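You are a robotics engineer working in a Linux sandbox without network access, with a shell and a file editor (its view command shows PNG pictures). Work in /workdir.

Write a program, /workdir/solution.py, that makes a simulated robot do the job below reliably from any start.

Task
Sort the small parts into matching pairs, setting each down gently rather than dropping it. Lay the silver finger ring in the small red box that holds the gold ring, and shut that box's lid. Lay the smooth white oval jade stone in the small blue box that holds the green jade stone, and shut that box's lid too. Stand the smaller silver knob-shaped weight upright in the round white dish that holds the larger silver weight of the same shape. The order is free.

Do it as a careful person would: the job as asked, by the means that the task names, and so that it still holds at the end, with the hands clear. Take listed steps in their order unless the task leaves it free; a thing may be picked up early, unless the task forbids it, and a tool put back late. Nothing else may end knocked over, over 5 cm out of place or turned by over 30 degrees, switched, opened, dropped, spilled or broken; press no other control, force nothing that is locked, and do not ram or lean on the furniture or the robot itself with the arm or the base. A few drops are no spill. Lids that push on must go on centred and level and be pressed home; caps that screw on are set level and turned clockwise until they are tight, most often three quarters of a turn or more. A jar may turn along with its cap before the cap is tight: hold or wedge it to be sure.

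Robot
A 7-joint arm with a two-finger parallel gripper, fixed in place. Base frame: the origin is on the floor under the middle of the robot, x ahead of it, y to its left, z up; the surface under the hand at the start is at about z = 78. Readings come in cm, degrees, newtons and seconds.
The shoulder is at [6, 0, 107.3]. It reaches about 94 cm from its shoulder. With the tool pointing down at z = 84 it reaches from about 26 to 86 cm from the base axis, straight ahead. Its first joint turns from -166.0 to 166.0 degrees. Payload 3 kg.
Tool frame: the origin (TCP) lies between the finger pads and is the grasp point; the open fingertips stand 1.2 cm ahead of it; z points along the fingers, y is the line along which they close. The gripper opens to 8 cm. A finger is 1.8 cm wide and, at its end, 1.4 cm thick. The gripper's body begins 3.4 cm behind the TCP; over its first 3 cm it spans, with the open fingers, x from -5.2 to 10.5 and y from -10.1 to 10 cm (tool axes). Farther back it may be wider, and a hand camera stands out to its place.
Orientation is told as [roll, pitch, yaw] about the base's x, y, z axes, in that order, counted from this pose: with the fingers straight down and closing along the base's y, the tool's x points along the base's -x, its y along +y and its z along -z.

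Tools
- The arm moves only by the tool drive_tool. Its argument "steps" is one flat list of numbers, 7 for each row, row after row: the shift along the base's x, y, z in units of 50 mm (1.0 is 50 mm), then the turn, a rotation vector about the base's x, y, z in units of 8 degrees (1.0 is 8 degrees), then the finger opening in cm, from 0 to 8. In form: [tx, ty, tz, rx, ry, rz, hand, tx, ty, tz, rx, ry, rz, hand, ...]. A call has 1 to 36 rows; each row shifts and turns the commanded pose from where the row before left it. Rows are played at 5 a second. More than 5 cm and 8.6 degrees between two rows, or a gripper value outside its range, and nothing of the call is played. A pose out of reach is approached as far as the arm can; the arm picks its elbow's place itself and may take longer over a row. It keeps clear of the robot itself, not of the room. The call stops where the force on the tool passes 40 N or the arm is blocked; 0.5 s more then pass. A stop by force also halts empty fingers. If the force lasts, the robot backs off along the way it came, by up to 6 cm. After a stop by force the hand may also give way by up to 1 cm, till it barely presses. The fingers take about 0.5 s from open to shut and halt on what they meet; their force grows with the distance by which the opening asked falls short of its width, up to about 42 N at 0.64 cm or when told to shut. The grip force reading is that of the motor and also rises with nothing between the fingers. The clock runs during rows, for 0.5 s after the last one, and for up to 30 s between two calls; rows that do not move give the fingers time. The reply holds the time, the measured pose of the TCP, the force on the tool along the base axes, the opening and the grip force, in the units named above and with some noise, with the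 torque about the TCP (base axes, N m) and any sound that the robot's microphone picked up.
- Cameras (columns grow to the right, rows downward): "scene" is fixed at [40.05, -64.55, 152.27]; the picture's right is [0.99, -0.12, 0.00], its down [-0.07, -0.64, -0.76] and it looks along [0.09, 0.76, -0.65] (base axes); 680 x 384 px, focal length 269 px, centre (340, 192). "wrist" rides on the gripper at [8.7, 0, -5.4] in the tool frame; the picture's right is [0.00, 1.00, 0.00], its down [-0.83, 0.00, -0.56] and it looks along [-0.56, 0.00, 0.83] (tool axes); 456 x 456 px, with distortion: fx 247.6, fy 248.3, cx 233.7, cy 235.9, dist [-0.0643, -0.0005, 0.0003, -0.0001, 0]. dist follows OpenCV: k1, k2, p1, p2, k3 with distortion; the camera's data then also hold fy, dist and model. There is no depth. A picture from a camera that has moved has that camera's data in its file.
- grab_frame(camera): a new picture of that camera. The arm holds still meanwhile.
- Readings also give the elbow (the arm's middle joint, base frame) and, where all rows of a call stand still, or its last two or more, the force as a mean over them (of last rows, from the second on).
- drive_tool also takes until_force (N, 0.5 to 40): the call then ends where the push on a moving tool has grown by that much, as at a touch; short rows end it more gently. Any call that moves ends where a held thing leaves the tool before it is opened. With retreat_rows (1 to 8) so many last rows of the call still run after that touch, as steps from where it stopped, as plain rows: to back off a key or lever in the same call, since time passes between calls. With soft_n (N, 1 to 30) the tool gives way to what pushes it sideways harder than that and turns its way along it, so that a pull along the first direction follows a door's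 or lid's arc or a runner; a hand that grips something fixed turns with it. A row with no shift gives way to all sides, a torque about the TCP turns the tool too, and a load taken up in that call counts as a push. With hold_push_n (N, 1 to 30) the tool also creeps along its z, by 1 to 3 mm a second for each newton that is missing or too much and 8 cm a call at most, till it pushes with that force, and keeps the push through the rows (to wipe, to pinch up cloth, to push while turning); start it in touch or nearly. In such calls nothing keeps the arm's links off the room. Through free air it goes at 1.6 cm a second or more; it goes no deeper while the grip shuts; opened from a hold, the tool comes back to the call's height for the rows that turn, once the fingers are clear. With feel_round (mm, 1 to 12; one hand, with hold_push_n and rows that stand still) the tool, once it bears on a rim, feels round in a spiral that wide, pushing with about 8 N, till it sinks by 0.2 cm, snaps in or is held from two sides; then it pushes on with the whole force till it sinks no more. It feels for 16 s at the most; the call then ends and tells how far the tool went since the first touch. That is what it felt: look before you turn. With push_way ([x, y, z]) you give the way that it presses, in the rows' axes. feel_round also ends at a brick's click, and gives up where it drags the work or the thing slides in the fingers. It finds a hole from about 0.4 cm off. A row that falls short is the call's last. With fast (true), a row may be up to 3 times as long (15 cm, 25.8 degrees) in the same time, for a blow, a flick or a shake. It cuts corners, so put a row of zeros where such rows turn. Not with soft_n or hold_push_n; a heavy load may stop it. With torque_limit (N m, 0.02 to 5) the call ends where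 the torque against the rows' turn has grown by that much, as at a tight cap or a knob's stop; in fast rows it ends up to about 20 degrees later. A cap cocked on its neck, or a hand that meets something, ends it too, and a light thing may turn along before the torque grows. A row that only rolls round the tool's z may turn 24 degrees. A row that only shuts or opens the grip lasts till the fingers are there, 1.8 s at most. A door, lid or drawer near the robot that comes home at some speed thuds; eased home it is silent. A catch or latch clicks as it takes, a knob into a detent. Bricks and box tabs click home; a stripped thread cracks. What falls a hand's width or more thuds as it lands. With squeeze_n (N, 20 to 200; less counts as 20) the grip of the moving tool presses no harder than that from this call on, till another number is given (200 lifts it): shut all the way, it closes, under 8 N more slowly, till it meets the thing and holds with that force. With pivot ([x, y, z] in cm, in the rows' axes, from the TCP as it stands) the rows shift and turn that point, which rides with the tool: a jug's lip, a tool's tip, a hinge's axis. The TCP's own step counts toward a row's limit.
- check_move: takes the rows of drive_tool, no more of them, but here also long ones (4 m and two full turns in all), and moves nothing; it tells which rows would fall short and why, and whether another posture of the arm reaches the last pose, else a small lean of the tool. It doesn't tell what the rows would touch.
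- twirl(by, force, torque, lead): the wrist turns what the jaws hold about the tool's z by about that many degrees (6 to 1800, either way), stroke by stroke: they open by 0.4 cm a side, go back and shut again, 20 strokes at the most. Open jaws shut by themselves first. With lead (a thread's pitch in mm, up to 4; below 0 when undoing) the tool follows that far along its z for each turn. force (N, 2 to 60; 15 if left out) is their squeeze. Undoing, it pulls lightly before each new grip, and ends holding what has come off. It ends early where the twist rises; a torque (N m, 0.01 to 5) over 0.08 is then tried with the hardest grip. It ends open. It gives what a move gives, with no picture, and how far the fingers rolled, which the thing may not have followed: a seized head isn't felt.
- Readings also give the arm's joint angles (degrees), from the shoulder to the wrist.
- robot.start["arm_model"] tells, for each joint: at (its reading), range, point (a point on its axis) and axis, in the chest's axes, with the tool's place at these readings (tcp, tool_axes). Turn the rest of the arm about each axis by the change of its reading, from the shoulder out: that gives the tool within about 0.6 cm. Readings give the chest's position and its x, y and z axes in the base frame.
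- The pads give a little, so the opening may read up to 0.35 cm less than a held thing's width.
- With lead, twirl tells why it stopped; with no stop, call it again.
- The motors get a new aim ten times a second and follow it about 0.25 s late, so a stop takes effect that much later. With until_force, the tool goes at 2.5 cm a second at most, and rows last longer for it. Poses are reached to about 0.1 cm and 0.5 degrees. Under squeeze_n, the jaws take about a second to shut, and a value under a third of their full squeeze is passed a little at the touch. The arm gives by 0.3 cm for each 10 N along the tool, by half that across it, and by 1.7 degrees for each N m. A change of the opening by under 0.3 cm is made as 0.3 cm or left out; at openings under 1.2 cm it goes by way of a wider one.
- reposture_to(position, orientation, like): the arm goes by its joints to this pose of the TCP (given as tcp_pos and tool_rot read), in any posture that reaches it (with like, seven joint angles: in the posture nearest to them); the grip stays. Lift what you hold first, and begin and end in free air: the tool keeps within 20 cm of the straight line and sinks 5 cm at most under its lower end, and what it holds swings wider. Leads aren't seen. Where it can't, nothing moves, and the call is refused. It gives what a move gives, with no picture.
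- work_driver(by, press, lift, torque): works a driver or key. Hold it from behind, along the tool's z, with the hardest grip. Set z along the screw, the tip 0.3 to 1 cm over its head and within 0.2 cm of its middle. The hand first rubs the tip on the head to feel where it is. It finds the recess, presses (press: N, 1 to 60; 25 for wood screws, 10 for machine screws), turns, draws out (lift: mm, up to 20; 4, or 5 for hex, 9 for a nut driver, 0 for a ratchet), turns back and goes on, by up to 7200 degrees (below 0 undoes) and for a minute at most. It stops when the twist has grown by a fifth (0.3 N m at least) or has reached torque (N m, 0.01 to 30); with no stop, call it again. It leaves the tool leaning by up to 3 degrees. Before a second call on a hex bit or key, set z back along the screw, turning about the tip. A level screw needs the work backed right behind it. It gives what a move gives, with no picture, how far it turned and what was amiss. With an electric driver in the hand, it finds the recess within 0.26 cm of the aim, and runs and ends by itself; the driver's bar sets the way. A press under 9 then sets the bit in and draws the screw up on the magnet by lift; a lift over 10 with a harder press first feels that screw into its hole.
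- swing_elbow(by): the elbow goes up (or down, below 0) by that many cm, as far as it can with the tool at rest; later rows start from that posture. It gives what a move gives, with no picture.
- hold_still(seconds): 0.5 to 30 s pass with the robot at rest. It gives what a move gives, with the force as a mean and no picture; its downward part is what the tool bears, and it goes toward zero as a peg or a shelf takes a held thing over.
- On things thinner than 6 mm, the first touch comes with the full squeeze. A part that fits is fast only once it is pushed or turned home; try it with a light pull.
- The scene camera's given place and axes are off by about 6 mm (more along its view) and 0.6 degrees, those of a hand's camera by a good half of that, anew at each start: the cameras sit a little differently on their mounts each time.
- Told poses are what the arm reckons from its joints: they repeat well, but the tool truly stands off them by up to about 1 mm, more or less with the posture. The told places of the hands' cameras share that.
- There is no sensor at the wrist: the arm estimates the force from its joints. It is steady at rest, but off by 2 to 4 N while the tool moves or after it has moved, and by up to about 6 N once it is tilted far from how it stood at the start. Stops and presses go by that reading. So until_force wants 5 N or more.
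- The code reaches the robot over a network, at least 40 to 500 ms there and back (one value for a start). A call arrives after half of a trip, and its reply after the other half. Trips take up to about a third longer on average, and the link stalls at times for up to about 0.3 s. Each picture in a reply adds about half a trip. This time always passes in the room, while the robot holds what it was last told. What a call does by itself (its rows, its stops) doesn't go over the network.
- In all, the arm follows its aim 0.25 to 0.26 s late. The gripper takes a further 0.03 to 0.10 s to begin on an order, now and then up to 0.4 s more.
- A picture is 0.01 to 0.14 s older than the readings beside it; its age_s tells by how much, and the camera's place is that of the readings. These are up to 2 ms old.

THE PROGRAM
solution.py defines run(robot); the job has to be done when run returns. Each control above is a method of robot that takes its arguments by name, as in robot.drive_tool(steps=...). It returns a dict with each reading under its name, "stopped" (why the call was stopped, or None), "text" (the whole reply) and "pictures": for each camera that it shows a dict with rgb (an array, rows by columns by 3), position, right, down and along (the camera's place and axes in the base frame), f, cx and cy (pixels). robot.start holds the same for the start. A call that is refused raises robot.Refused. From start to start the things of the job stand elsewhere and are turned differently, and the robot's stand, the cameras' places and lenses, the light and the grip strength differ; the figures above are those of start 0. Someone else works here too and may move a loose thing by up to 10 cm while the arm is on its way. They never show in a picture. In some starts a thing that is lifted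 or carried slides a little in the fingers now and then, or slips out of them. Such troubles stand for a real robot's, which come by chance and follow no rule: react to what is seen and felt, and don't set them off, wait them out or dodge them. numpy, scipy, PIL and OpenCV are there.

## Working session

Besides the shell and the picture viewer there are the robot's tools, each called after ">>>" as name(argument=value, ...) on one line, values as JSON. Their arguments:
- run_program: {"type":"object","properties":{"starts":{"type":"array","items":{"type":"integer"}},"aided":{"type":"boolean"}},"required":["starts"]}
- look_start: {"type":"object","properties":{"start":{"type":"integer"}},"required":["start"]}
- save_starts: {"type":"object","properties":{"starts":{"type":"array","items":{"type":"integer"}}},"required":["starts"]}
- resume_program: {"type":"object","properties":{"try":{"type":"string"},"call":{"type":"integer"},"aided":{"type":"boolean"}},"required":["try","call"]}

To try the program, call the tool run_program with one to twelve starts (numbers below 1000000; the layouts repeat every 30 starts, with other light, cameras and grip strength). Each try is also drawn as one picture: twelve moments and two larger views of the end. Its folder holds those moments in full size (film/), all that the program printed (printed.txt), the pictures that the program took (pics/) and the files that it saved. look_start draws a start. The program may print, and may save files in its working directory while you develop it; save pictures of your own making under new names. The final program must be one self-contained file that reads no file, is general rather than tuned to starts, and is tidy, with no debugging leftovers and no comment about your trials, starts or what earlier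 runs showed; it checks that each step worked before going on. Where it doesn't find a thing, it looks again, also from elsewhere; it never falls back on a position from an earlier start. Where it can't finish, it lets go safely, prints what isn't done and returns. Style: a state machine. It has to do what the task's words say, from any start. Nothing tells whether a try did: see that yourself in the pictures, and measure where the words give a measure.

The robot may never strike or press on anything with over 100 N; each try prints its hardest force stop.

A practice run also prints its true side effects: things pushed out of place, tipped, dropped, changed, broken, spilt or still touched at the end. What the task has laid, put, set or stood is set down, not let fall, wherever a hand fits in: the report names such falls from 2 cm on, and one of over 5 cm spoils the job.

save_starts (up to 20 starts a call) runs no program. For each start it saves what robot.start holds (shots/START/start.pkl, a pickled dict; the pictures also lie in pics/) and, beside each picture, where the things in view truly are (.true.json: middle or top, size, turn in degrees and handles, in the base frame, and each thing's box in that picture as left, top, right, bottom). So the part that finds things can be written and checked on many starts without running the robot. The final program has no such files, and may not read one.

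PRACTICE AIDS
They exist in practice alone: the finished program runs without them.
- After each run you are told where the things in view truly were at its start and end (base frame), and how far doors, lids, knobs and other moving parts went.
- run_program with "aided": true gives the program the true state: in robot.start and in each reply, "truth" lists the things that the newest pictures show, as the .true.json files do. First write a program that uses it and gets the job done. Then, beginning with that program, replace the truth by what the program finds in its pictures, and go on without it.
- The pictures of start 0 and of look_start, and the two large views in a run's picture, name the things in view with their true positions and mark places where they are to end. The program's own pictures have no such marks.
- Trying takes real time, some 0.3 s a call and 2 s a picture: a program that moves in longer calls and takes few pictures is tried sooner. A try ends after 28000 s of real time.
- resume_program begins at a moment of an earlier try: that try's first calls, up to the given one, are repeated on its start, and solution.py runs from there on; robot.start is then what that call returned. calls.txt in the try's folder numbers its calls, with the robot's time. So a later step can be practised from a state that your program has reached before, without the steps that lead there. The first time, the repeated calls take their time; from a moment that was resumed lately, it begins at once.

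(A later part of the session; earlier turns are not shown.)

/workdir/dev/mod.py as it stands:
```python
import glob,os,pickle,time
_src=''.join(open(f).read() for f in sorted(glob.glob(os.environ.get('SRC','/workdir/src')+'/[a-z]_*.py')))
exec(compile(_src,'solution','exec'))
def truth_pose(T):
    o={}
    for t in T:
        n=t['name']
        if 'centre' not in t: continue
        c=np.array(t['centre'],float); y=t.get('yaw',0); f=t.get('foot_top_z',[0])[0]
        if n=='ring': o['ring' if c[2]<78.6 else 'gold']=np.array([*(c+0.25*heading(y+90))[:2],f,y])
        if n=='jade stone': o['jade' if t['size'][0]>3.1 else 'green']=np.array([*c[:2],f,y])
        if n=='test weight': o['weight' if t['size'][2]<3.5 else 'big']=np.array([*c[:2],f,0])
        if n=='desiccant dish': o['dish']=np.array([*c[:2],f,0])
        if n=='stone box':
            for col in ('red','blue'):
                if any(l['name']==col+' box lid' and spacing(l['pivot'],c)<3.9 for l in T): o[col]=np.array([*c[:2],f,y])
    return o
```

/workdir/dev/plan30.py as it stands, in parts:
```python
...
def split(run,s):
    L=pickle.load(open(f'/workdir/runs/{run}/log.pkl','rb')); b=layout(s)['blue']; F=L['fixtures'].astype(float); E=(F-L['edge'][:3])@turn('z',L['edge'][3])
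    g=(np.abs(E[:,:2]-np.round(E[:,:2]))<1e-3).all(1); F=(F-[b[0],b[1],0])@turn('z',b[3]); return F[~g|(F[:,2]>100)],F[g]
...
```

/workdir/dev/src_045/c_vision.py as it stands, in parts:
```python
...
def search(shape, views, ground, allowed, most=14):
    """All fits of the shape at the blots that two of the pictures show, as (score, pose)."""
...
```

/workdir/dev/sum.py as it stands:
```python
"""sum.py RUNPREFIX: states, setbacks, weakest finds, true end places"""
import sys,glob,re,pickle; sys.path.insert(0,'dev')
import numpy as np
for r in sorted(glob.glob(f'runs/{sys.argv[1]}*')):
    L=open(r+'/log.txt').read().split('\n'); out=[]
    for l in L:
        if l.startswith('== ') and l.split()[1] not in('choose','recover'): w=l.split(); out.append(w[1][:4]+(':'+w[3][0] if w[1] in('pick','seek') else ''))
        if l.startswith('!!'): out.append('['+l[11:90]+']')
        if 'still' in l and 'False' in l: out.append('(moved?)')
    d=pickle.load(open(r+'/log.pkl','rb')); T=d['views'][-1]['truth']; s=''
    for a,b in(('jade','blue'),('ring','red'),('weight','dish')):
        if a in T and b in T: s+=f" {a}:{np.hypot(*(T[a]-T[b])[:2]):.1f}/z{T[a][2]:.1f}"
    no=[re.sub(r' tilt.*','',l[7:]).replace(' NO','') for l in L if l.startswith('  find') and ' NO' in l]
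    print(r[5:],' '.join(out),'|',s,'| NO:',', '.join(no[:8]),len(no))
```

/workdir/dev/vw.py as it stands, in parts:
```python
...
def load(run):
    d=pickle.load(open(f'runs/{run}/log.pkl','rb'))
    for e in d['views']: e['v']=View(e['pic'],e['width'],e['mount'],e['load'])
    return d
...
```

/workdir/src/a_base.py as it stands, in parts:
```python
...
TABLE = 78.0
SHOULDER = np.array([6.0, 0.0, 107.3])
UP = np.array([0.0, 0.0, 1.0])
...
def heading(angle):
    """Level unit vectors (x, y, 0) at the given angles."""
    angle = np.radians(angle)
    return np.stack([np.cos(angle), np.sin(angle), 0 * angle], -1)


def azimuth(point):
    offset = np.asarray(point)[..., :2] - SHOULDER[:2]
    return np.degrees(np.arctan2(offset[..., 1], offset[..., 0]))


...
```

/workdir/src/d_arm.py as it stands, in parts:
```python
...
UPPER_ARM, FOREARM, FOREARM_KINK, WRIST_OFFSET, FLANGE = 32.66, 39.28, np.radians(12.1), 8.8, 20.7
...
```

>>> run_program(starts=[2411,2420,2428,2439], aided=true)

```text
start 2411: the program ran to its end; ended at 517 s after 224 calls; force stops 0; side effects: none; picture: runs/047_start2411/film.png
truly, at the start (base frame, cm): ring middle [26.2, 42.1, 78.4], turned -134.0 degrees; stone box middle [32.6, 60.4, 79.3], turned 66.0 degrees; red box lid middle [27.7, 62.5, 84.5], turned to 105.0 degrees (shut 0.0, open 105.0); jade stone middle [25.4, 76.3, 78.9], turned 148.0 degrees; stone box middle [42.0, 54.0, 79.3], turned 0.0 degrees; blue box lid middle [42.0, 59.3, 84.5], turned to 105.0 degrees (shut 0.0, open 105.0); test weight middle [68.9, 46.1, 79.6], turned -152.0 degrees; gel dish top [60.0, 54.0, 78.4], turned 0.0 degrees; jade stone middle [41.0, 54.0, 78.9], turned 0.0 degrees; ring middle [32.3, 59.2, 78.8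], turned 66.0 degrees; test weight middle [58.5, 54.0, 80.4], turned 0.0 degrees
truly, at the end (base frame, cm): stone box middle [32.7, 60.5, 79.3], turned 66.0 degrees; red box lid middle [33.2, 60.3, 81.4], turned to -0.0 degrees (shut 0.0, open 105.0); stone box middle [42.2, 54.1, 79.3], turned 0.0 degrees; blue box lid middle [42.2, 53.6, 81.4], turned to 0.0 degrees (shut 0.0, open 105.0); test weight middle [61.2, 53.5, 80.0], turned -88.0 degrees; gel dish top [60.0, 54.0, 78.4], turned 0.0 degrees; test weight middle [58.5, 54.0, 80.4], turned 0.0 degrees; desiccant dish middle [60.0, 54.0, 80.0], turned 0.0 degrees; diamond tester power button middle [58.0, 70.5, 80.1], slid to -0.0 (shut 0.0, open 0.2); reference mirror middle [50.0, 70.0, 79.0], turned 0.0 degrees; diamond tester middle [63.1, 70.5, 79.0], turned 0.0 degrees; turquoise stone middle [43.0, 71.2, 78.8], turned 101.0 degrees; loupe middle [58.1, 77.3, 78.8], turned 12.0 degrees; ruby stone middle [36.4, 70.6, 79.0], turned 54.0 degrees; sapphire stone middle [42.5, 76.3, 78.9], turned -71.0 degrees; rubber stamp middle [77.5, 71.0, 81.9], turned -17.0 degrees
truly, parts that move: red box lid turns from 0 (shut) to 105 (open) degrees: 105 at the start, -0 to 105 on the way, -0 at the end; blue box lid turns from 0 (shut) to 105 (open) degrees: 105 at the start, 0 to 105 on the way, 0 at the end; microscope lamp switch turns from -12 (shut) to 12 (open) degrees: -12 at the start, -12 to -12 on the way, -12 at the end; focus knob turns from -90 (shut) to 180 (open) degrees: -0.8 at the start, -0.8 to -0.8 on the way, -0.8 at the end; microscope head slides from -6 (shut) to 12 (open) mm: -0 at the start, -0 to -0 on the way, -0 at the end; cabinet minus button slides from 0 (shut) to 2 (open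) mm: -0 at the start, -0 to -0 on the way, -0 at the end; cabinet drying button slides from 0 (shut) to 2 (open) mm: -0 at the start, -0 to -0 on the way, -0 at the end; cabinet plus button slides from 0 (shut) to 2 (open) mm: -0 at the start, -0 to -0 on the way, -0 at the end
place: test drop

start 2420: the program ran to its end; ended at 549 s after 239 calls; force stops 0; side effects: none; picture: runs/047_start2420/film.png
truly, at the start (base frame, cm): ring middle [49.2, 38.0, 78.4], turned 158.0 degrees; stone box middle [45.2, 28.5, 79.3], turned 12.0 degrees; red box lid middle [44.1, 33.7, 84.5], turned to 105.0 degrees (shut 0.0, open 105.0); jade stone middle [71.9, 43.1, 78.9], turned 103.0 degrees; stone box middle [67.9, 15.6, 79.3], turned -45.0 degrees; blue box lid middle [71.6, 19.3, 84.5], turned to 105.0 degrees (shut 0.0, open 105.0); gel dish top [80.6, 2.9, 78.4], turned -45.0 degrees; ring middle [44.0, 28.1, 78.8], turned 12.0 degrees; jade stone middle [67.2, 16.3, 78.9], turned -45.0 degrees
truly, at the end (base frame, cm): stone box middle [45.2, 28.5, 79.3], turned 12.0 degrees; red box lid middle [45.3, 28.0, 81.4], turned to -0.0 degrees (shut 0.0, open 105.0); microscope lamp switch middle [36.4, 54.6, 81.5], turned to -12.0 degrees (shut -12.0, open 12.0); focus knob middle [34.4, 62.4, 97.7], turned to -0.5 degrees (shut -90.0, open 180.0); zoom knob middle [39.5, 60.7, 111.9], turned to 0.0 degrees (shut 0.0, open 180.0); test ticket middle [64.0, 47.0, 78.0], turned -42.0 degrees; gem microscope middle [43.7, 70.2, 91.1], turned -45.0 degrees; microscope head middle [38.2, 68.1, 112.2], slid to -0.0 (shut -0.6, open 1.2); sorting tray middle [76.0, 35.0, 78.6], turned -45.0 degrees; paper cup middle [63.2, 69.4, 81.5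], turned -45.0 degrees
truly, parts that move: red box lid turns from 0 (shut) to 105 (open) degrees: 105 at the start, -0 to 105 on the way, -0 at the end; blue box lid turns from 0 (shut) to 105 (open) degrees: 105 at the start, -0 to 105 on the way, -0 at the end; zoom knob turns from 0 (shut) to 180 (open) degrees: 0 at the start, 0 to 43.9 on the way, 0 at the end; focus knob turns from -90 (shut) to 180 (open) degrees: -0.8 at the start, -0.8 to -0.5 on the way, -0.5 at the end; microscope lamp switch turns from -12 (shut) to 12 (open) degrees: -12 at the start, -12 to -12 on the way, -12 at the end; microscope head slides from -6 (shut) to 12 (open) mm: -0 at the start, -0 to -0 on the way, -0 at the end; cabinet plus button slides from 0 (shut) to 2 (open) mm: -0 at the start, -0 to -0 on the way, -0 at the end; cabinet minus button slides from 0 (shut) to 2 (open) mm: -0 at the start, -0 to -0 on the way, -0 at the end
place: test drop
pick: stopped in row 3: the arm was blocked; the commanded pose is now the measured one

start 2428: the program ran to its end; ended at 539 s after 245 calls; force stops 0; side effects: weight tipped; weight was dropped, not set down; picture: runs/047_start2428/film.png
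truly, at the start (base frame, cm): ring middle [56.9, 52.2, 78.4], turned 143.0 degrees; stone box middle [9.2, 56.1, 79.3], turned -25.0 degrees; red box lid middle [11.5, 60.9, 84.5], turned to 105.0 degrees (shut 0.0, open 105.0); stone box middle [47.0, 54.0, 79.3], turned 0.0 degrees; blue box lid middle [47.0, 59.3, 84.5], turned to 105.0 degrees (shut 0.0, open 105.0); test weight middle [57.7, 59.6, 79.6], turned -122.0 degrees; gel dish top [65.0, 54.0, 78.4], turned 0.0 degrees; jade stone middle [46.0, 54.0, 78.9], turned 0.0 degrees; test weight middle [63.5, 54.0, 80.4], turned 0.0 degrees; desiccant dish middle [65.0, 54.0, 80.0], turned 0.0 degrees
truly, at the end (base frame, cm): stone box middle [9.2, 56.2, 79.3], turned -25.0 degrees; red box lid middle [9.0, 55.7, 81.4], turned to -0.0 degrees (shut 0.0, open 105.0); stone box middle [47.1, 54.1, 79.3], turned 0.0 degrees; blue box lid middle [47.1, 53.6, 81.4], turned to -0.0 degrees (shut 0.0, open 105.0); test weight middle [73.9, 61.7, 78.9], turned 123.0 degrees; gel dish top [64.9, 54.0, 78.4], turned 0.0 degrees; test weight middle [63.4, 54.0, 80.4], turned 0.0 degrees; desiccant dish middle [64.9, 54.0, 80.0], turned 0.0 degrees; diamond tester power button middle [63.0, 70.5, 80.1], slid to -0.0 (shut 0.0, open 0.2); diamond tester middle [68.1, 70.5, 79.0], turned 0.0 degrees; reference mirror middle [55.0, 70.0, 79.0], turned 0.0 degrees; rubber stamp middle [82.5, 71.0, 81.9], turned -17.0 degrees; loupe middle [63.1, 77.3, 78.8], turned 12.0 degrees; jade bangle middle [67.5, 83.0, 78.6], turned 0.0 degrees; jade bangle middle [58.0, 85.2, 78.6], turned 0.0 degrees; ink pad middle [95.0, 71.8, 78.8], turned -90.0 degrees
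truly, parts that move: red box lid turns from 0 (shut) to 105 (open) degrees: 105 at the start, -0 to 105 on the way, -0 at the end; blue box lid turns from 0 (shut) to 105 (open) degrees: 105 at the start, -0 to 105 on the way, -0 at the end; zoom knob turns from 0 (shut) to 180 (open) degrees: 0 at the start, 0 to 0 on the way, 0 at the end; focus knob turns from -90 (shut) to 180 (open) degrees: -0.8 at the start, -0.8 to -0.8 on the way, -0.8 at the end; microscope lamp switch turns from -12 (shut) to 12 (open) degrees: -12 at the start, -12 to -12 on the way, -12 at the end; microscope head slides from -6 (shut) to 12 (open) mm: -0 at the start, -0 to -0 on the way, -0 at the end; cabinet plus button slides from 0 (shut) to 2 (open) mm: -0 at the start, -0 to -0 on the way, -0 at the end; cabinet minus button slides from 0 (shut) to 2 (open) mm: -0 at the start, -0 to -0 on the way, -0 at the end
place: test drop
reach: there is no room for the hand at the small weight
reach: there is no room for the hand at the small weight
reach: there is no room for the hand at the small weight
reach: there is no room for the hand at the small weight
reach: there is no room for the hand at the small weight
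reach: there is no room for the hand at the small weight
reach: there is no room for the hand at the small weight
Not done: the small weight is not in the white dish.

start 2439: the program ran to its end; ended at 913 s after 411 calls; force stops 0; side effects: weight tipped; picture: runs/047_start2439/film.png
truly, at the start (base frame, cm): ring middle [38.6, 54.8, 78.4], turned 57.0 degrees; stone box middle [20.3, 55.7, 79.3], turned -179.0 degrees; red box lid middle [20.4, 50.4, 84.5], turned to 105.0 degrees (shut 0.0, open 105.0); jade stone middle [30.4, 76.3, 78.9], turned 148.0 degrees; stone box middle [47.0, 54.0, 79.3], turned 0.0 degrees; blue box lid middle [47.0, 59.3, 84.5], turned to 105.0 degrees (shut 0.0, open 105.0); test weight middle [60.1, 62.5, 79.6], turned 157.0 degrees; gel dish top [65.0, 54.0, 78.4], turned 0.0 degrees; zoom knob middle [-4.9, 65.9, 111.9], turned to 0.0 degrees (shut 0.0, open 180.0); focus knob middle [-9.8, 63.5, 97.7], turned to -0.8 degrees (shut -90.0, open 180.0); ring middle [21.5, 55.9, 78.8], turned -179.0 degrees; microscope lamp switch middle [-2.8, 59.4, 81.5], turned to -12.0 degrees (shut -12.0, open 12.0); microscope head middle [-11.1, 70.2, 112.2], slid to -0.0 (shut -0.6, open 1.2); gem microscope middle [-8.7, 75.5, 91.1], turned 0.0 degrees; test ticket middle [22.0, 73.5, 78.0], turned 3.0 degrees
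truly, at the end (base frame, cm): stone box middle [20.4, 55.8, 79.3], turned 180.0 degrees; red box lid middle [20.4, 56.3, 81.4], turned to -0.0 degrees (shut 0.0, open 105.0); stone box middle [47.1, 54.1, 79.3], turned 0.0 degrees; blue box lid middle [47.1, 53.6, 81.4], turned to -0.0 degrees (shut 0.0, open 105.0); test weight middle [33.8, 49.8, 78.9], turned 75.0 degrees; amethyst stone middle [36.5, 70.9, 79.1], turned 7.0 degrees; ruby stone middle [41.4, 70.6, 79.0], turned 54.0 degrees; sorting tray middle [39.0, 73.5, 78.6], turned 0.0 degrees; turquoise stone middle [48.0, 71.1, 78.8], turned 101.0 degrees; citrine stone middle [35.7, 75.7, 79.0], turned -165.0 degrees; quartz stone middle [42.4, 75.7, 79.0], turned -118.0 degrees; test ticket middle [22.0, 73.5, 78.0], turned 3.0 degrees; reference mirror middle [55.0, 70.0, 79.0], turned 0.0 degrees; sapphire stone middle [47.5, 76.3, 78.9], turned -71.0 degrees; desiccant dish middle [65.0, 54.0, 80.0], turned 0.0 degrees; diamond tester power button middle [63.0, 70.5, 80.1], slid to -0.0 (shut 0.0, open 0.2)
truly, parts that move: red box lid turns from 0 (shut) to 105 (open) degrees: 105 at the start, -0 to 105 on the way, -0 at the end; blue box lid turns from 0 (shut) to 105 (open) degrees: 105 at the start, -0 to 105 on the way, -0 at the end; zoom knob turns from 0 (shut) to 180 (open) degrees: 0 at the start, 0 to 0 on the way, 0 at the end; focus knob turns from -90 (shut) to 180 (open) degrees: -0.8 at the start, -0.8 to -0.8 on the way, -0.8 at the end; microscope lamp switch turns from -12 (shut) to 12 (open) degrees: -12 at the start, -12 to -12 on the way, -12 at the end; microscope head slides from -6 (shut) to 12 (open) mm: -0 at the start, -0 to -0 on the way, -0 at the end; cabinet plus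 button slides from 0 (shut) to 2 (open) mm: -0 at the start, -0 to -0 on the way, -0 at the end; cabinet minus button slides from 0 (shut) to 2 (open) mm: -0 at the start, -0 to -0 on the way, -0 at the end
place: test drop
Not done: the small weight is not in the white dish.
```

```bash
cd /workdir && python dev/sum.py 047 | cut -c1-520; n=$(grep -n "arm was blocked" runs/047_start2420/log.txt | head -1 | cut -d: -f1); sed -n "$((n-26)),$((n+12))p" runs/047_start2420/log.txt | grep -v " look " | sed 's/, /,/g; s/  */ /g' | cut -c1-150
```

```text
047_start2411 surv reac slid reac pick:r plac veri shut reac slid reac pick:j plac veri shut reac pick:w plac [place test drop] reac pick:w plac veri fini |  jade:1.7/z78.4 ring:2.1/z78.3 weight:1.3/z78.4 | NO: gold ring 0.14, silver ring 0.09, small weight 0.13 3
047_start2420 surv reac slid reac pick:j plac veri shut reac pick:w plac [place test drop] reac pick:w plac veri reac pick:r [pick stopped in row 3: the arm was blocked; the commanded pose is now the measu] reac pick:r plac veri shut fini |  jade:1.7/z78.4 ring:1.3/z78.1 weight:1.1/z78.4 | NO: small weight 0.05, large weight 0.17 2
047_start2428 surv reac slid reac pick:r plac veri shut reac pick:j plac veri shut reac (moved?) pick:w plac [place test drop] reac [reach there is no room for the hand at the small weight] reac [reach there is no room for the hand at the small weight] reac [reach there is no room for the hand at the small weight] reac [reach there is no room for the hand at the small weight] reac [reach there is no room for the hand at the small weight] reac [reach there is no room for the hand at the small weight] reac [reach the
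047_start2439 surv reac slid reac pick:r plac veri shut reac slid reac pick:j plac veri shut reac pick:w plac [place test drop] reac slid reac pick:w plac park reac pick:w plac park reac pick:w plac park reac (moved?) pick:w plac park reac pick:w plac park reac (moved?) pick:w plac park reac pick:w plac park fini |  jade:1.2/z78.2 ring:1.5/z78.4 weight:31.5/z77.9 | NO:  0
 #162 t392 call 2 [83.41,-1.95,93.06] [0.0,0.1,-60.0] F [-0.5,1.0,-1.8] w 7.99 0.1 q3 -14.7 q7 53.5 
 find white dish OK 0.99 tilt 0 [80.59,2.96,78.0,0.0] next - err [-0.01,0.06,0.0,0.0]
 find large weight OK 0.35 tilt 0 [79.5,4.11,78.4,0.0] next - err [-0.1,0.21,0.0,0.0]
 find small weight OK 0.3 tilt 0 [81.21,2.1,78.4,0.0] next 0.11 err [-0.09,0.0,0.0,0.0]
== choose small weight cpu 139
== reach silver ring cpu 140
 plan 18.38 [49.04,37.84,79.55,232.44,25.0] 4.0
 #164 t397 call 11 [74.88,7.9,92.93] [-0.3,-6.2,13.1] F [1.9,-1.0,-1.2] w 7.99 0.1 q3 -1.6 q7 -7.7 
 #165 t400 call 11 [66.27,17.91,92.93] [-0.1,-12.6,86.2] F [0.9,0.0,-0.7] w 7.99 0.1 q3 20.0 q7 -77.1 
 #166 t403 call 11 [57.72,27.92,92.98] [-0.2,-18.7,159.5] F [-0.1,0.1,-1.7] w 7.99 0.2 q3 34.6 q7 -131.8 
 #167 t404 call 0 [57.71,27.95,93.0] [-0.2,-18.7,159.4] F [0.2,0.8,-0.6] w 7.99 0.0 q3 21.1 q7 -136.6 
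 #168 t407 call 11 [49.2,37.79,92.96] [-0.2,-25.1,-127.4] F [-0.2,-0.7,-0.9] w 7.99 0.0 q3 30.0 q7 -179.0 
 #169 t408 call 0 [49.08,37.83,93.03] [-0.3,-25.1,-127.6] F [0.4,-0.8,-2.3] w 7.99 0.1 q3 15.5 q7 -183.5 
 find silver ring OK 0.55 tilt 0 [49.35,37.63,78.0,174.38] next - err [0.24,-0.14,0.0,16.38]
 plan 21.67 [49.37,37.84,79.56,84.38,-45.0] 4.0
 #171 t413 call 3 [55.37,43.13,93.0] [-0.3,-25.1,-127.6] F [-0.5,0.2,-0.3] w 7.99 0.1 q3 14.7 q7 -184.3 
 #172 t416 call 12 [55.46,43.13,93.04] [-0.1,10.1,158.3] F [0.7,0.6,-1.5] w 7.99 0.2 q3 0.0 q7 -106.7 
 #173 t419 call 12 [55.55,42.93,92.97] [0.3,45.1,84.3] F [0.0,-0.2,-1.7] w 7.99 0.1 q3 -16.7 q7 -39.6 ['the forearm leant on something,up to 23 N']
 #174 t420 call 3 [49.3,37.9,92.99] [0.2,45.1,84.7] F [1.0,-0.4,-0.6] w 7.99 0.0 q3 -16.3 q7 -33.8 ['the forearm leant on something,up to 15 N','heard
 #175 t422 call 2 [49.32,37.89,92.97] [0.3,45.1,84.7] F [1.1,-0.5,-0.7] w 4.0 0.1 q3 -16.3 q7 -33.8 
 #176 t427 call 17 8 [49.35,37.93,84.53] [0.3,45.2,84.7] F [0.9,-2.3,-0.3] w 4.0 0.0 q3 -16.1 q7 -31.8 
 still silver ring True 0.51 [-0.26,0.19]
== pick silver ring cpu 144
 #178 t428 call 4 [49.35,37.89,83.75] [0.3,45.1,84.7] F [1.2,-1.4,-0.9] w 4.0 0.0 q3 -15.9 q7 -31.6 stopped in row 3: the arm was blocked; the command
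!! SETBACK pick stopped in row 3: the arm was blocked; the commanded pose is now the measured one
== recover silver ring cpu 144
 #179 t429 call 3 [49.36,37.9,85.77] [0.3,45.1,84.7] F [0.7,-1.8,-1.4] w 4.0 0.1 q3 -16.0 q7 -32.0 
 #180 t431 call 4 [49.36,37.89,92.95] [0.3,45.1,84.8] F [0.7,-1.7,-3.6] w 4.0 0.0 q3 -16.2 q7 -33.8 
 #181 t432 call 1 [49.37,37.88,93.07] [0.3,45.1,84.7] F [0.9,-1.6,-3.1] w 4.0 0.0 q3 -16.2 q7 -33.8 
 #182 t433 call 2 [49.38,37.88,93.07] [0.3,45.1,84.7] F [1.1,-1.6,-3.3] w 7.99 0.1 q3 -16.2 q7 -33.8 
 #183 t436 call 7 [49.32,43.36,92.97] [-0.1,0.1,90.2] F [0.5,-0.2,-1.5] w 7.99 0.0 q3 -7.6 q7 -47.5 
 #185 t437 call 1 [49.34,43.33,92.95] [0.0,0.1,90.1] F [0.8,-0.1,-1.5] w 7.99 0.2 q3 -7.6 q7 -47.4 
 #186 t440 call 10 [48.74,39.86,92.93] [-0.2,0.2,157.7] F [0.7,0.4,-0.9] w 7.99 0.1 q3 0.2 q7 -114.5 
 #187 t442 call 10 [48.19,36.55,92.93] [-0.2,0.1,-135.1] F [-0.5,-1.0,-1.0] w 7.99 0.1 q3 9.3 q7 -182.1 
```

View /workdir/runs/047_start2420/film.png

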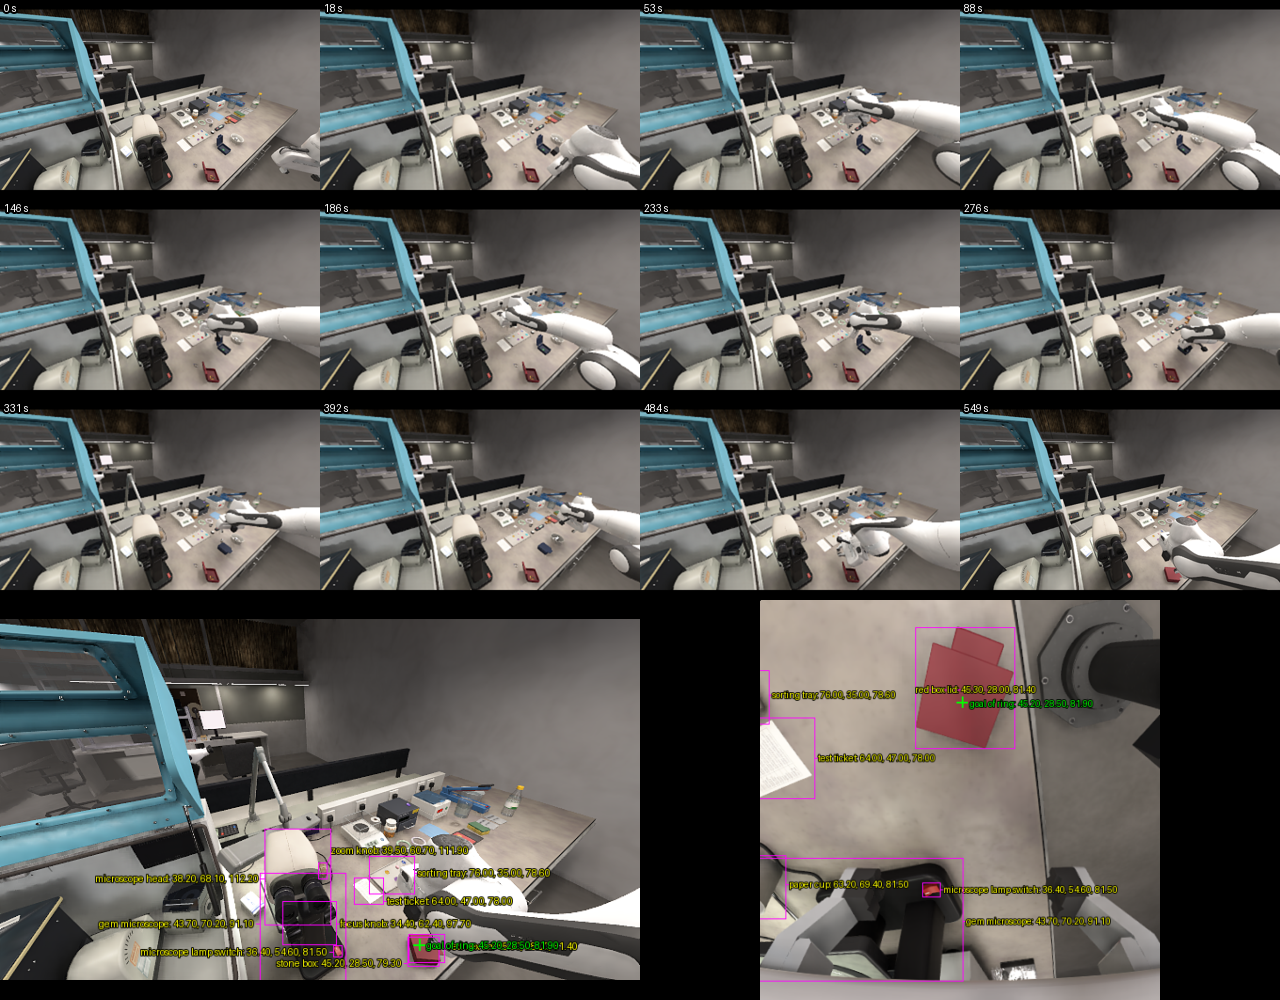

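```bash
cd /workdir && grep -l -E "leant|touched|bumped" runs/*/log.txt; grep -h -o -E "\['the [a-z ]+(leant|touch)[^]]*\]" runs/*/log.txt | sed 's/[0-9]\+/N/g' | sort | uniq -c | head; cat > dev/t61.py <<'E'
import sys,re,glob; sys.path.insert(0,'dev')
exec(open('/workdir/dev/mod.py').read())
def links(poses):
    poses=np.atleast_2d(poses)
    lean, ahead = np.radians(poses[:, 4:]), heading(poses[:, 3])
    along, front = ahead * np.sin(lean) - UP * np.cos(lean), ahead * np.cos(lean) + UP * np.sin(lean)
    side = np.cross(front, along)
    wrist = flange = poses[:, :3] - FLANGE * along - SHOULDER
    for _ in range(3):
        reach = np.linalg.norm(wrist, axis=1, keepdims=True)
        bend = np.arccos(np.clip((reach ** 2 + FOREARM ** 2 - UPPER_ARM ** 2) / (2 * FOREARM * reach), -1, 1))
        outward = heading(azimuth(wrist + SHOULDER))
        steepest = np.arctan2(-along[:, 2:], (along * outward).sum(1, keepdims=True)) - 0.12
        slope = np.minimum(bend + FOREARM_KINK - np.arcsin(wrist[:, 2:] / reach), steepest)
        forearm = outward * np.cos(slope) - UP * np.sin(slope)
        twist = np.arctan2(-(forearm * side).sum(1), (forearm * front).sum(1))[:, None]
        wrist = flange - WRIST_OFFSET * (front * np.cos(twist) - side * np.sin(twist))
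    return wrist+SHOULDER, forearm
out=[]
for f in sorted(glob.glob('runs/0[2-4]*/log.txt')):
    if int(f[5:8])<27: continue
    F=pickle.load(open(f[:-3]+'pkl','rb'))['fixtures']; F=F[F[:,2]>TABLE+17]
    if not len(F): continue
    tree=cKDTree(F[:,:2]); rows=[]; tags=[]; st=''
    for l in open(f):
        if l.startswith('=='): st=l.split()[1]
        m=re.search(r'\[([-\d., ]+)\] \[([-\d., ]+)\] F .* q3 ([-\d.]+) q7 ([-\d.]+)',l)
        if m:
            p=[float(x) for x in m[1].split(',')]; r=[float(x) for x in m[2].split(',')]
            if abs(r[0])<2: rows.append(p+[r[2],-r[1],float(m[3])]); tags.append(st+(' LEANT' if 'leant' in l else ''))
    R=np.array(rows); w,fa=links(R[:,:5]); d=np.min([tree.query((w-t*fa)[:,:2])[0] for t in (0,8,16)],0); i=d.argmin()
    out.append((d[i],f[5:-8],tags[i],R[i].round().tolist(),[round(x,1) for x,t in zip(d,tags) if 'LEANT' in t]))
for o in sorted(out)[:22]: print(round(o[0],1),*o[1:])
print(len(out))
E
python dev/t61.py
```

```text
runs/047_start2420/log.txt
      1 ['the forearm leant on something, up to N N', 'heard: click']
      2 ['the forearm leant on something, up to N N']Traceback (most recent call last):
  File "/workdir/dev/t61.py", line 22, in <module>
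    F=pickle.load(open(f[:-3]+'pkl','rb'))['fixtures']; F=F[F[:,2]>TABLE+17]
                  ~~~~^^^^^^^^^^^^^^^^^^^
FileNotFoundError: [Errno 2] No such file or directory: 'runs/034_start247/log.pkl'
```

```bash
cd /workdir && grep -n -E "DROPPED|lying|find small|plan|== (park|pick|slide)|inhand|still" runs/047_start2439/log.txt | awk -F: '$1>'$(grep -n DROPPED runs/047_start2439/log.txt | cut -d: -f1)'-1' | cut -d: -f2- | uniq | sed 's/, /,/g; s/  */ /g; s/ next.*//' | cut -c1-90 | head -64; grep -E "DROPPED|lying|find small" runs/047_start2428/log.txt | uniq | tail -22 | head -8 | cut -c1-120
```

```text
 DROPPED at [61.28,60.9,92.99,63.4,10.13]
 lying [64.2,62.7,78.9] 122.0 90
 find small weight OK 0.15 tilt 90 [64.12,62.7,78.0,30.94]
 find small weight OK 0.22 tilt 90 [64.12,62.7,78.0,30.94]
 plan 5.49 [64.57,63.02,81.23,225.0,-25.0] 0.0
 lying [64.2,62.7,78.9] 122.0 90
 find small weight OK 0.31 tilt 90 [63.92,62.49,78.0,30.94]
 plan 4.95 [64.39,62.73,81.23,225.0,-25.0] 0.0
 lying [64.2,62.7,78.9] 122.0 90
 still small weight True 0.12 [0.08,-0.28]
== slide small weight cpu 132
 plan 43.67 [58.98,62.15,79.52,180.94,-20.0] 4.8
 lying [59.9,62.1,78.9] 122.0 90
 find small weight OK 0.47 tilt 90 [59.73,62.05,78.0,33.75]
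 plan 43.4 [59.5,62.09,79.52,168.75,-20.0] 5.2
 lying [59.9,62.1,78.9] 122.0 90
 still small weight True 0.27 [-0.12,0.02]
== pick small weight cpu 135
== park small weight cpu 135
 lying [33.9,49.7,78.9] 75.0 90
 find small weight OK 0.2 tilt 90 [33.86,49.78,78.0,-19.69]
 find small weight OK 0.3 tilt 90 [33.85,49.79,78.0,-19.69]
 plan 16.71 [34.14,49.68,79.55,160.31,25.0] 3.5
 lying [33.9,49.7,78.9] 75.0 90
 find small weight OK 0.24 tilt 90 [33.02,50.05,78.0,-14.06]
 plan 33.24 [33.02,50.05,79.28,165.94,0.0] 3.5
 lying [33.9,49.7,78.9] 75.0 90
 still small weight True 0.22 [0.09,-0.01]
== pick small weight cpu 145
== park small weight cpu 145
 lying [33.9,49.8,78.9] 75.0 90
 find small weight OK 0.19 tilt 90 [33.83,49.84,78.0,-15.94]
 find small weight OK 0.29 tilt 90 [33.83,49.83,78.0,-15.94]
 plan 33.92 [33.83,49.83,79.28,-15.94,0.0] 3.5
 lying [33.9,49.8,78.9] 75.0 90
 find small weight OK 0.42 tilt 90 [34.01,49.62,78.0,-15.0]
 plan 33.72 [34.01,49.62,79.28,-15.0,0.0] 3.5
 lying [33.9,49.8,78.9] 75.0 90
 still small weight True 0.34 [0.24,-0.05]
== pick small weight cpu 155
== park small weight cpu 155
 lying [32.9,50.1,78.9] 75.0 90
 find small weight OK 0.2 tilt 90 [32.63,49.84,78.0,-14.06]
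 find small weight OK 0.28 tilt 90 [32.81,50.15,78.0,-15.94]
 plan 33.38 [32.81,50.15,79.28,164.06,0.0] 3.5
 lying [32.9,50.1,78.9] 75.0 90
 find small weight OK 0.24 tilt 90 [32.04,49.88,78.0,-13.12]
 plan 18.0 [32.09,49.86,79.56,-13.12,-45.0] 3.5
 lying [32.9,50.1,78.9] 75.0 90
 still small weight False 0.26 [0.84,0.1]
 plan 17.88 [32.09,49.86,79.56,-13.12,-45.0] 3.5
 lying [32.9,50.1,78.9] 75.0 90
 find small weight OK 0.24 tilt 90 [32.92,50.05,78.0,-15.0]
 plan 33.22 [32.92,50.05,79.28,-15.0,0.0] 3.5
 lying [32.9,50.1,78.9] 75.0 90
 still small weight True 0.3 [0.34,-0.19]
== pick small weight cpu 170
== park small weight cpu 170
 lying [32.9,50.0,78.9] 75.0 90
 find small weight OK 0.22 tilt 90 [32.67,49.81,78.0,-13.12]
 find small weight OK 0.2 tilt 90 [32.71,50.21,78.0,-15.0]
 plan 33.38 [32.71,50.21,79.28,165.0,0.0] 3.5
 lying [32.9,50.0,78.9] 75.0 90
 find small weight OK 0.26 tilt 90 [32.23,50.13,78.0,-13.12]
  find small weight OK 0.2 tilt 90 [74.64, 62.5, 78.0, -148.12] next - err [0.74, 0.8, 0.3, -148.12]
  lying [73.9, 61.7, 78.9] 123.0 90
  find small weight OK 0.2 tilt 90 [74.72, 62.64, 78.0, -146.25] next 0.03 err [0.82, 0.94, 0.3, -146.25]
  find small weight OK 0.3 tilt 90 [74.74, 62.65, 78.0, -146.25] next - err [0.84, 0.95, 0.3, -146.25]
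  lying [73.9, 61.7, 78.9] 123.0 90
  find small weight OK 0.15 tilt 90 [74.55, 62.66, 78.0, -149.06] next 0.03 err [0.65, 0.96, 0.3, -149.06]
  find small weight OK 0.22 tilt 90 [74.55, 62.67, 78.0, -149.06] next - err [0.65, 0.97, 0.3, -149.06]
  lying [73.9, 61.7, 78.9] 123.0 90
```

```bash
cd /workdir && sed -i 's/if int(f\[5:8\])<27: continue/if int(f[5:8])<27 or not os.path.exists(f[:-3]+"pkl"): continue/' dev/t61.py && python dev/t61.py; python - <<'E'
import pickle,numpy as np
F=pickle.load(open('/workdir/runs/047_start2420/log.pkl','rb'))['fixtures']; F=F[F[:,2]>95]
import cv2
im=np.zeros((500,500,3),np.uint8)
for p in F: cv2.circle(im,(int(p[0]*5),500-int(p[1]*5)),2,(200,200,200),-1)
for p,c in (((39.5,60.7),(0,0,255)),((34.4,62.4),(0,255,255)),((38.2,68.1),(255,0,0)),((36.4,54.6),(0,255,0)),((57,57.5),(255,0,255)),((50,54),(255,255,0)),((6,0),(255,255,255))): cv2.circle(im,(int(p[0]*5),500-int(p[1]*5)),5,c,-1)
cv2.imwrite('/workdir/dev/v1.png',im)
E
```

```text
11.6 046_start2361 survey [11.0, 69.0, 99.0, 115.0, -15.0, 16.0] []
11.7 027_start61 seek [-4.0, 59.0, 93.0, 180.0, -0.0, -3.0] []
12.0 028_start51 shut [4.0, 63.0, 88.0, 168.0, 10.0, 23.0] []
12.3 037_start1004 shut [58.0, 5.0, 88.0, 72.0, 20.0, 50.0] []
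12.7 047_start2420 reach LEANT [49.0, 38.0, 93.0, 85.0, -45.0, -16.0] [np.float64(13.0), np.float64(12.7), np.float64(13.2)]
13.1 037_start1062 place [37.0, 41.0, 93.0, -100.0, 5.0, 59.0] []
13.2 029_start109 survey [5.0, 63.0, 99.0, 115.0, -15.0, 21.0] []
13.3 029_start117 verify [9.0, 58.0, 93.0, 42.0, 5.0, 13.0] []
13.8 029_start102 place [37.0, 41.0, 93.0, -99.0, 5.0, 52.0] []
14.3 045_start2134 survey [8.0, 68.0, 99.0, 115.0, -15.0, 16.0] []
14.3 037_start994 survey [8.0, 69.0, 99.0, 115.0, -15.0, 16.0] []
14.4 046_start2344 survey [9.0, 69.0, 99.0, 115.0, -15.0, 15.0] []
14.4 028_start94 survey [9.0, 68.0, 99.0, 115.0, -15.0, 19.0] []
14.9 047_start2428 shut [9.0, 55.0, 83.0, 50.0, -0.0, 14.0] []
15.0 029_start118 shut [9.0, 55.0, 83.0, 50.0, -0.0, -4.0] []
15.8 028_start90 shut [13.0, 70.0, 93.0, 150.0, -0.0, 18.0] []
15.9 045_start2103 reach [63.0, -9.0, 93.0, 121.0, 0.0, 14.0] []
16.1 030_start123 survey [62.0, -9.0, 93.0, 75.0, 0.0, 24.0] []
16.1 045_start2010 shut [13.0, 70.0, 88.0, 135.0, -0.0, 1.0] []
17.2 031_start235 shut [1.0, 51.0, 93.0, 174.0, -0.0, 21.0] []
17.4 032_start235 shut [1.0, 51.0, 93.0, 158.0, -0.0, 18.0] []
17.6 031_start239 place [4.0, 57.0, 93.0, 38.0, 10.0, 12.0] []
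57
```

View /workdir/dev/v1.png

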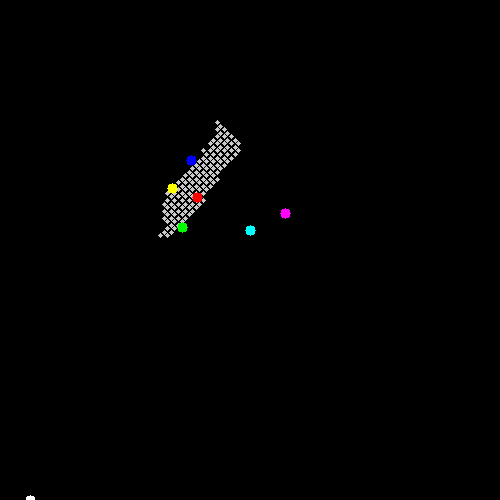

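```bash
cd /workdir && python - <<'E'
s=open('dev/t61.py').read()
s=s.replace("d=np.min([tree.query((w-t*fa)[:,:2])[0] for t in (0,8,16)],0)","o=heading(azimuth(w)); le=heading(azimuth(w)+90); d=np.min([tree.query((w-t*o+u*le)[:,:2])[0] for t in (0,6,12) for u in (0,6)],0)").replace("R[i].round().tolist(),","R[i].round().tolist(),round(w[i,2]),")
open('dev/t61.py','w').write(s)
E
python dev/t61.py; grep -n "posture(" src/*.py | grep -v reposture | cut -c1-170
```

```text
5.6 046_start2361 survey [11.0, 69.0, 99.0, 115.0, -15.0, 16.0] 121 []
6.1 028_start51 survey [11.0, 68.0, 99.0, 115.0, -15.0, 16.0] 121 []
6.7 037_start1004 shut [58.0, 5.0, 88.0, 72.0, 20.0, 50.0] 108 []
6.7 047_start2420 reach LEANT [49.0, 38.0, 93.0, 85.0, -45.0, -16.0] 113 [np.float64(7.1), np.float64(6.7), np.float64(7.2)]
7.1 027_start61 seek [-4.0, 59.0, 93.0, 180.0, -0.0, -3.0] 114 []
7.2 029_start109 survey [5.0, 63.0, 99.0, 115.0, -15.0, 21.0] 121 []
7.7 029_start117 verify [9.0, 58.0, 93.0, 42.0, 5.0, 13.0] 113 []
8.3 045_start2134 survey [8.0, 68.0, 99.0, 115.0, -15.0, 16.0] 121 []
8.4 037_start994 survey [8.0, 69.0, 99.0, 115.0, -15.0, 16.0] 121 []
8.4 046_start2344 survey [9.0, 69.0, 99.0, 115.0, -15.0, 15.0] 121 []
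8.4 028_start94 survey [9.0, 68.0, 99.0, 115.0, -15.0, 19.0] 121 []
9.1 047_start2428 shut [9.0, 55.0, 83.0, 50.0, -0.0, 14.0] 104 []
9.1 029_start118 shut [9.0, 55.0, 83.0, 50.0, -0.0, -4.0] 104 []
9.2 037_start1062 place [37.0, 41.0, 93.0, -100.0, 5.0, 59.0] 114 []
9.4 029_start102 place [37.0, 41.0, 93.0, -99.0, 5.0, 52.0] 114 []
10.0 045_start2103 reach [63.0, -9.0, 93.0, 121.0, 0.0, 14.0] 114 []
10.1 028_start90 shut [13.0, 70.0, 93.0, 150.0, -0.0, 18.0] 114 []
10.2 030_start123 survey [62.0, -9.0, 93.0, 75.0, 0.0, 24.0] 114 []
10.4 045_start2010 shut [13.0, 70.0, 88.0, 135.0, -0.0, 1.0] 109 []
11.8 031_start239 place [4.0, 57.0, 93.0, 38.0, 10.0, 12.0] 113 []
11.8 031_start233 pick [20.0, 57.0, 93.0, 134.0, -20.0, 9.0] 115 []
12.4 031_start235 shut [1.0, 51.0, 93.0, 174.0, -0.0, 21.0] 114 []
57
src/d_arm.py:9:def posture(poses):
src/d_arm.py:30:    reach, twist = np.abs(posture(poses))
src/d_arm.py:38:    twist = posture([*position[:3], yaw, lean])[1][0]
src/d_arm.py:140:            if abs(self.reading["joint angles"][2]) > 22 and abs(posture(goal)[1][0]) < 145:
src/g_job.py:241:        return [pose for pose in stations if abs(azimuth(pose)) < POST and posture(pose)[0][0] < 66][::11]
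```

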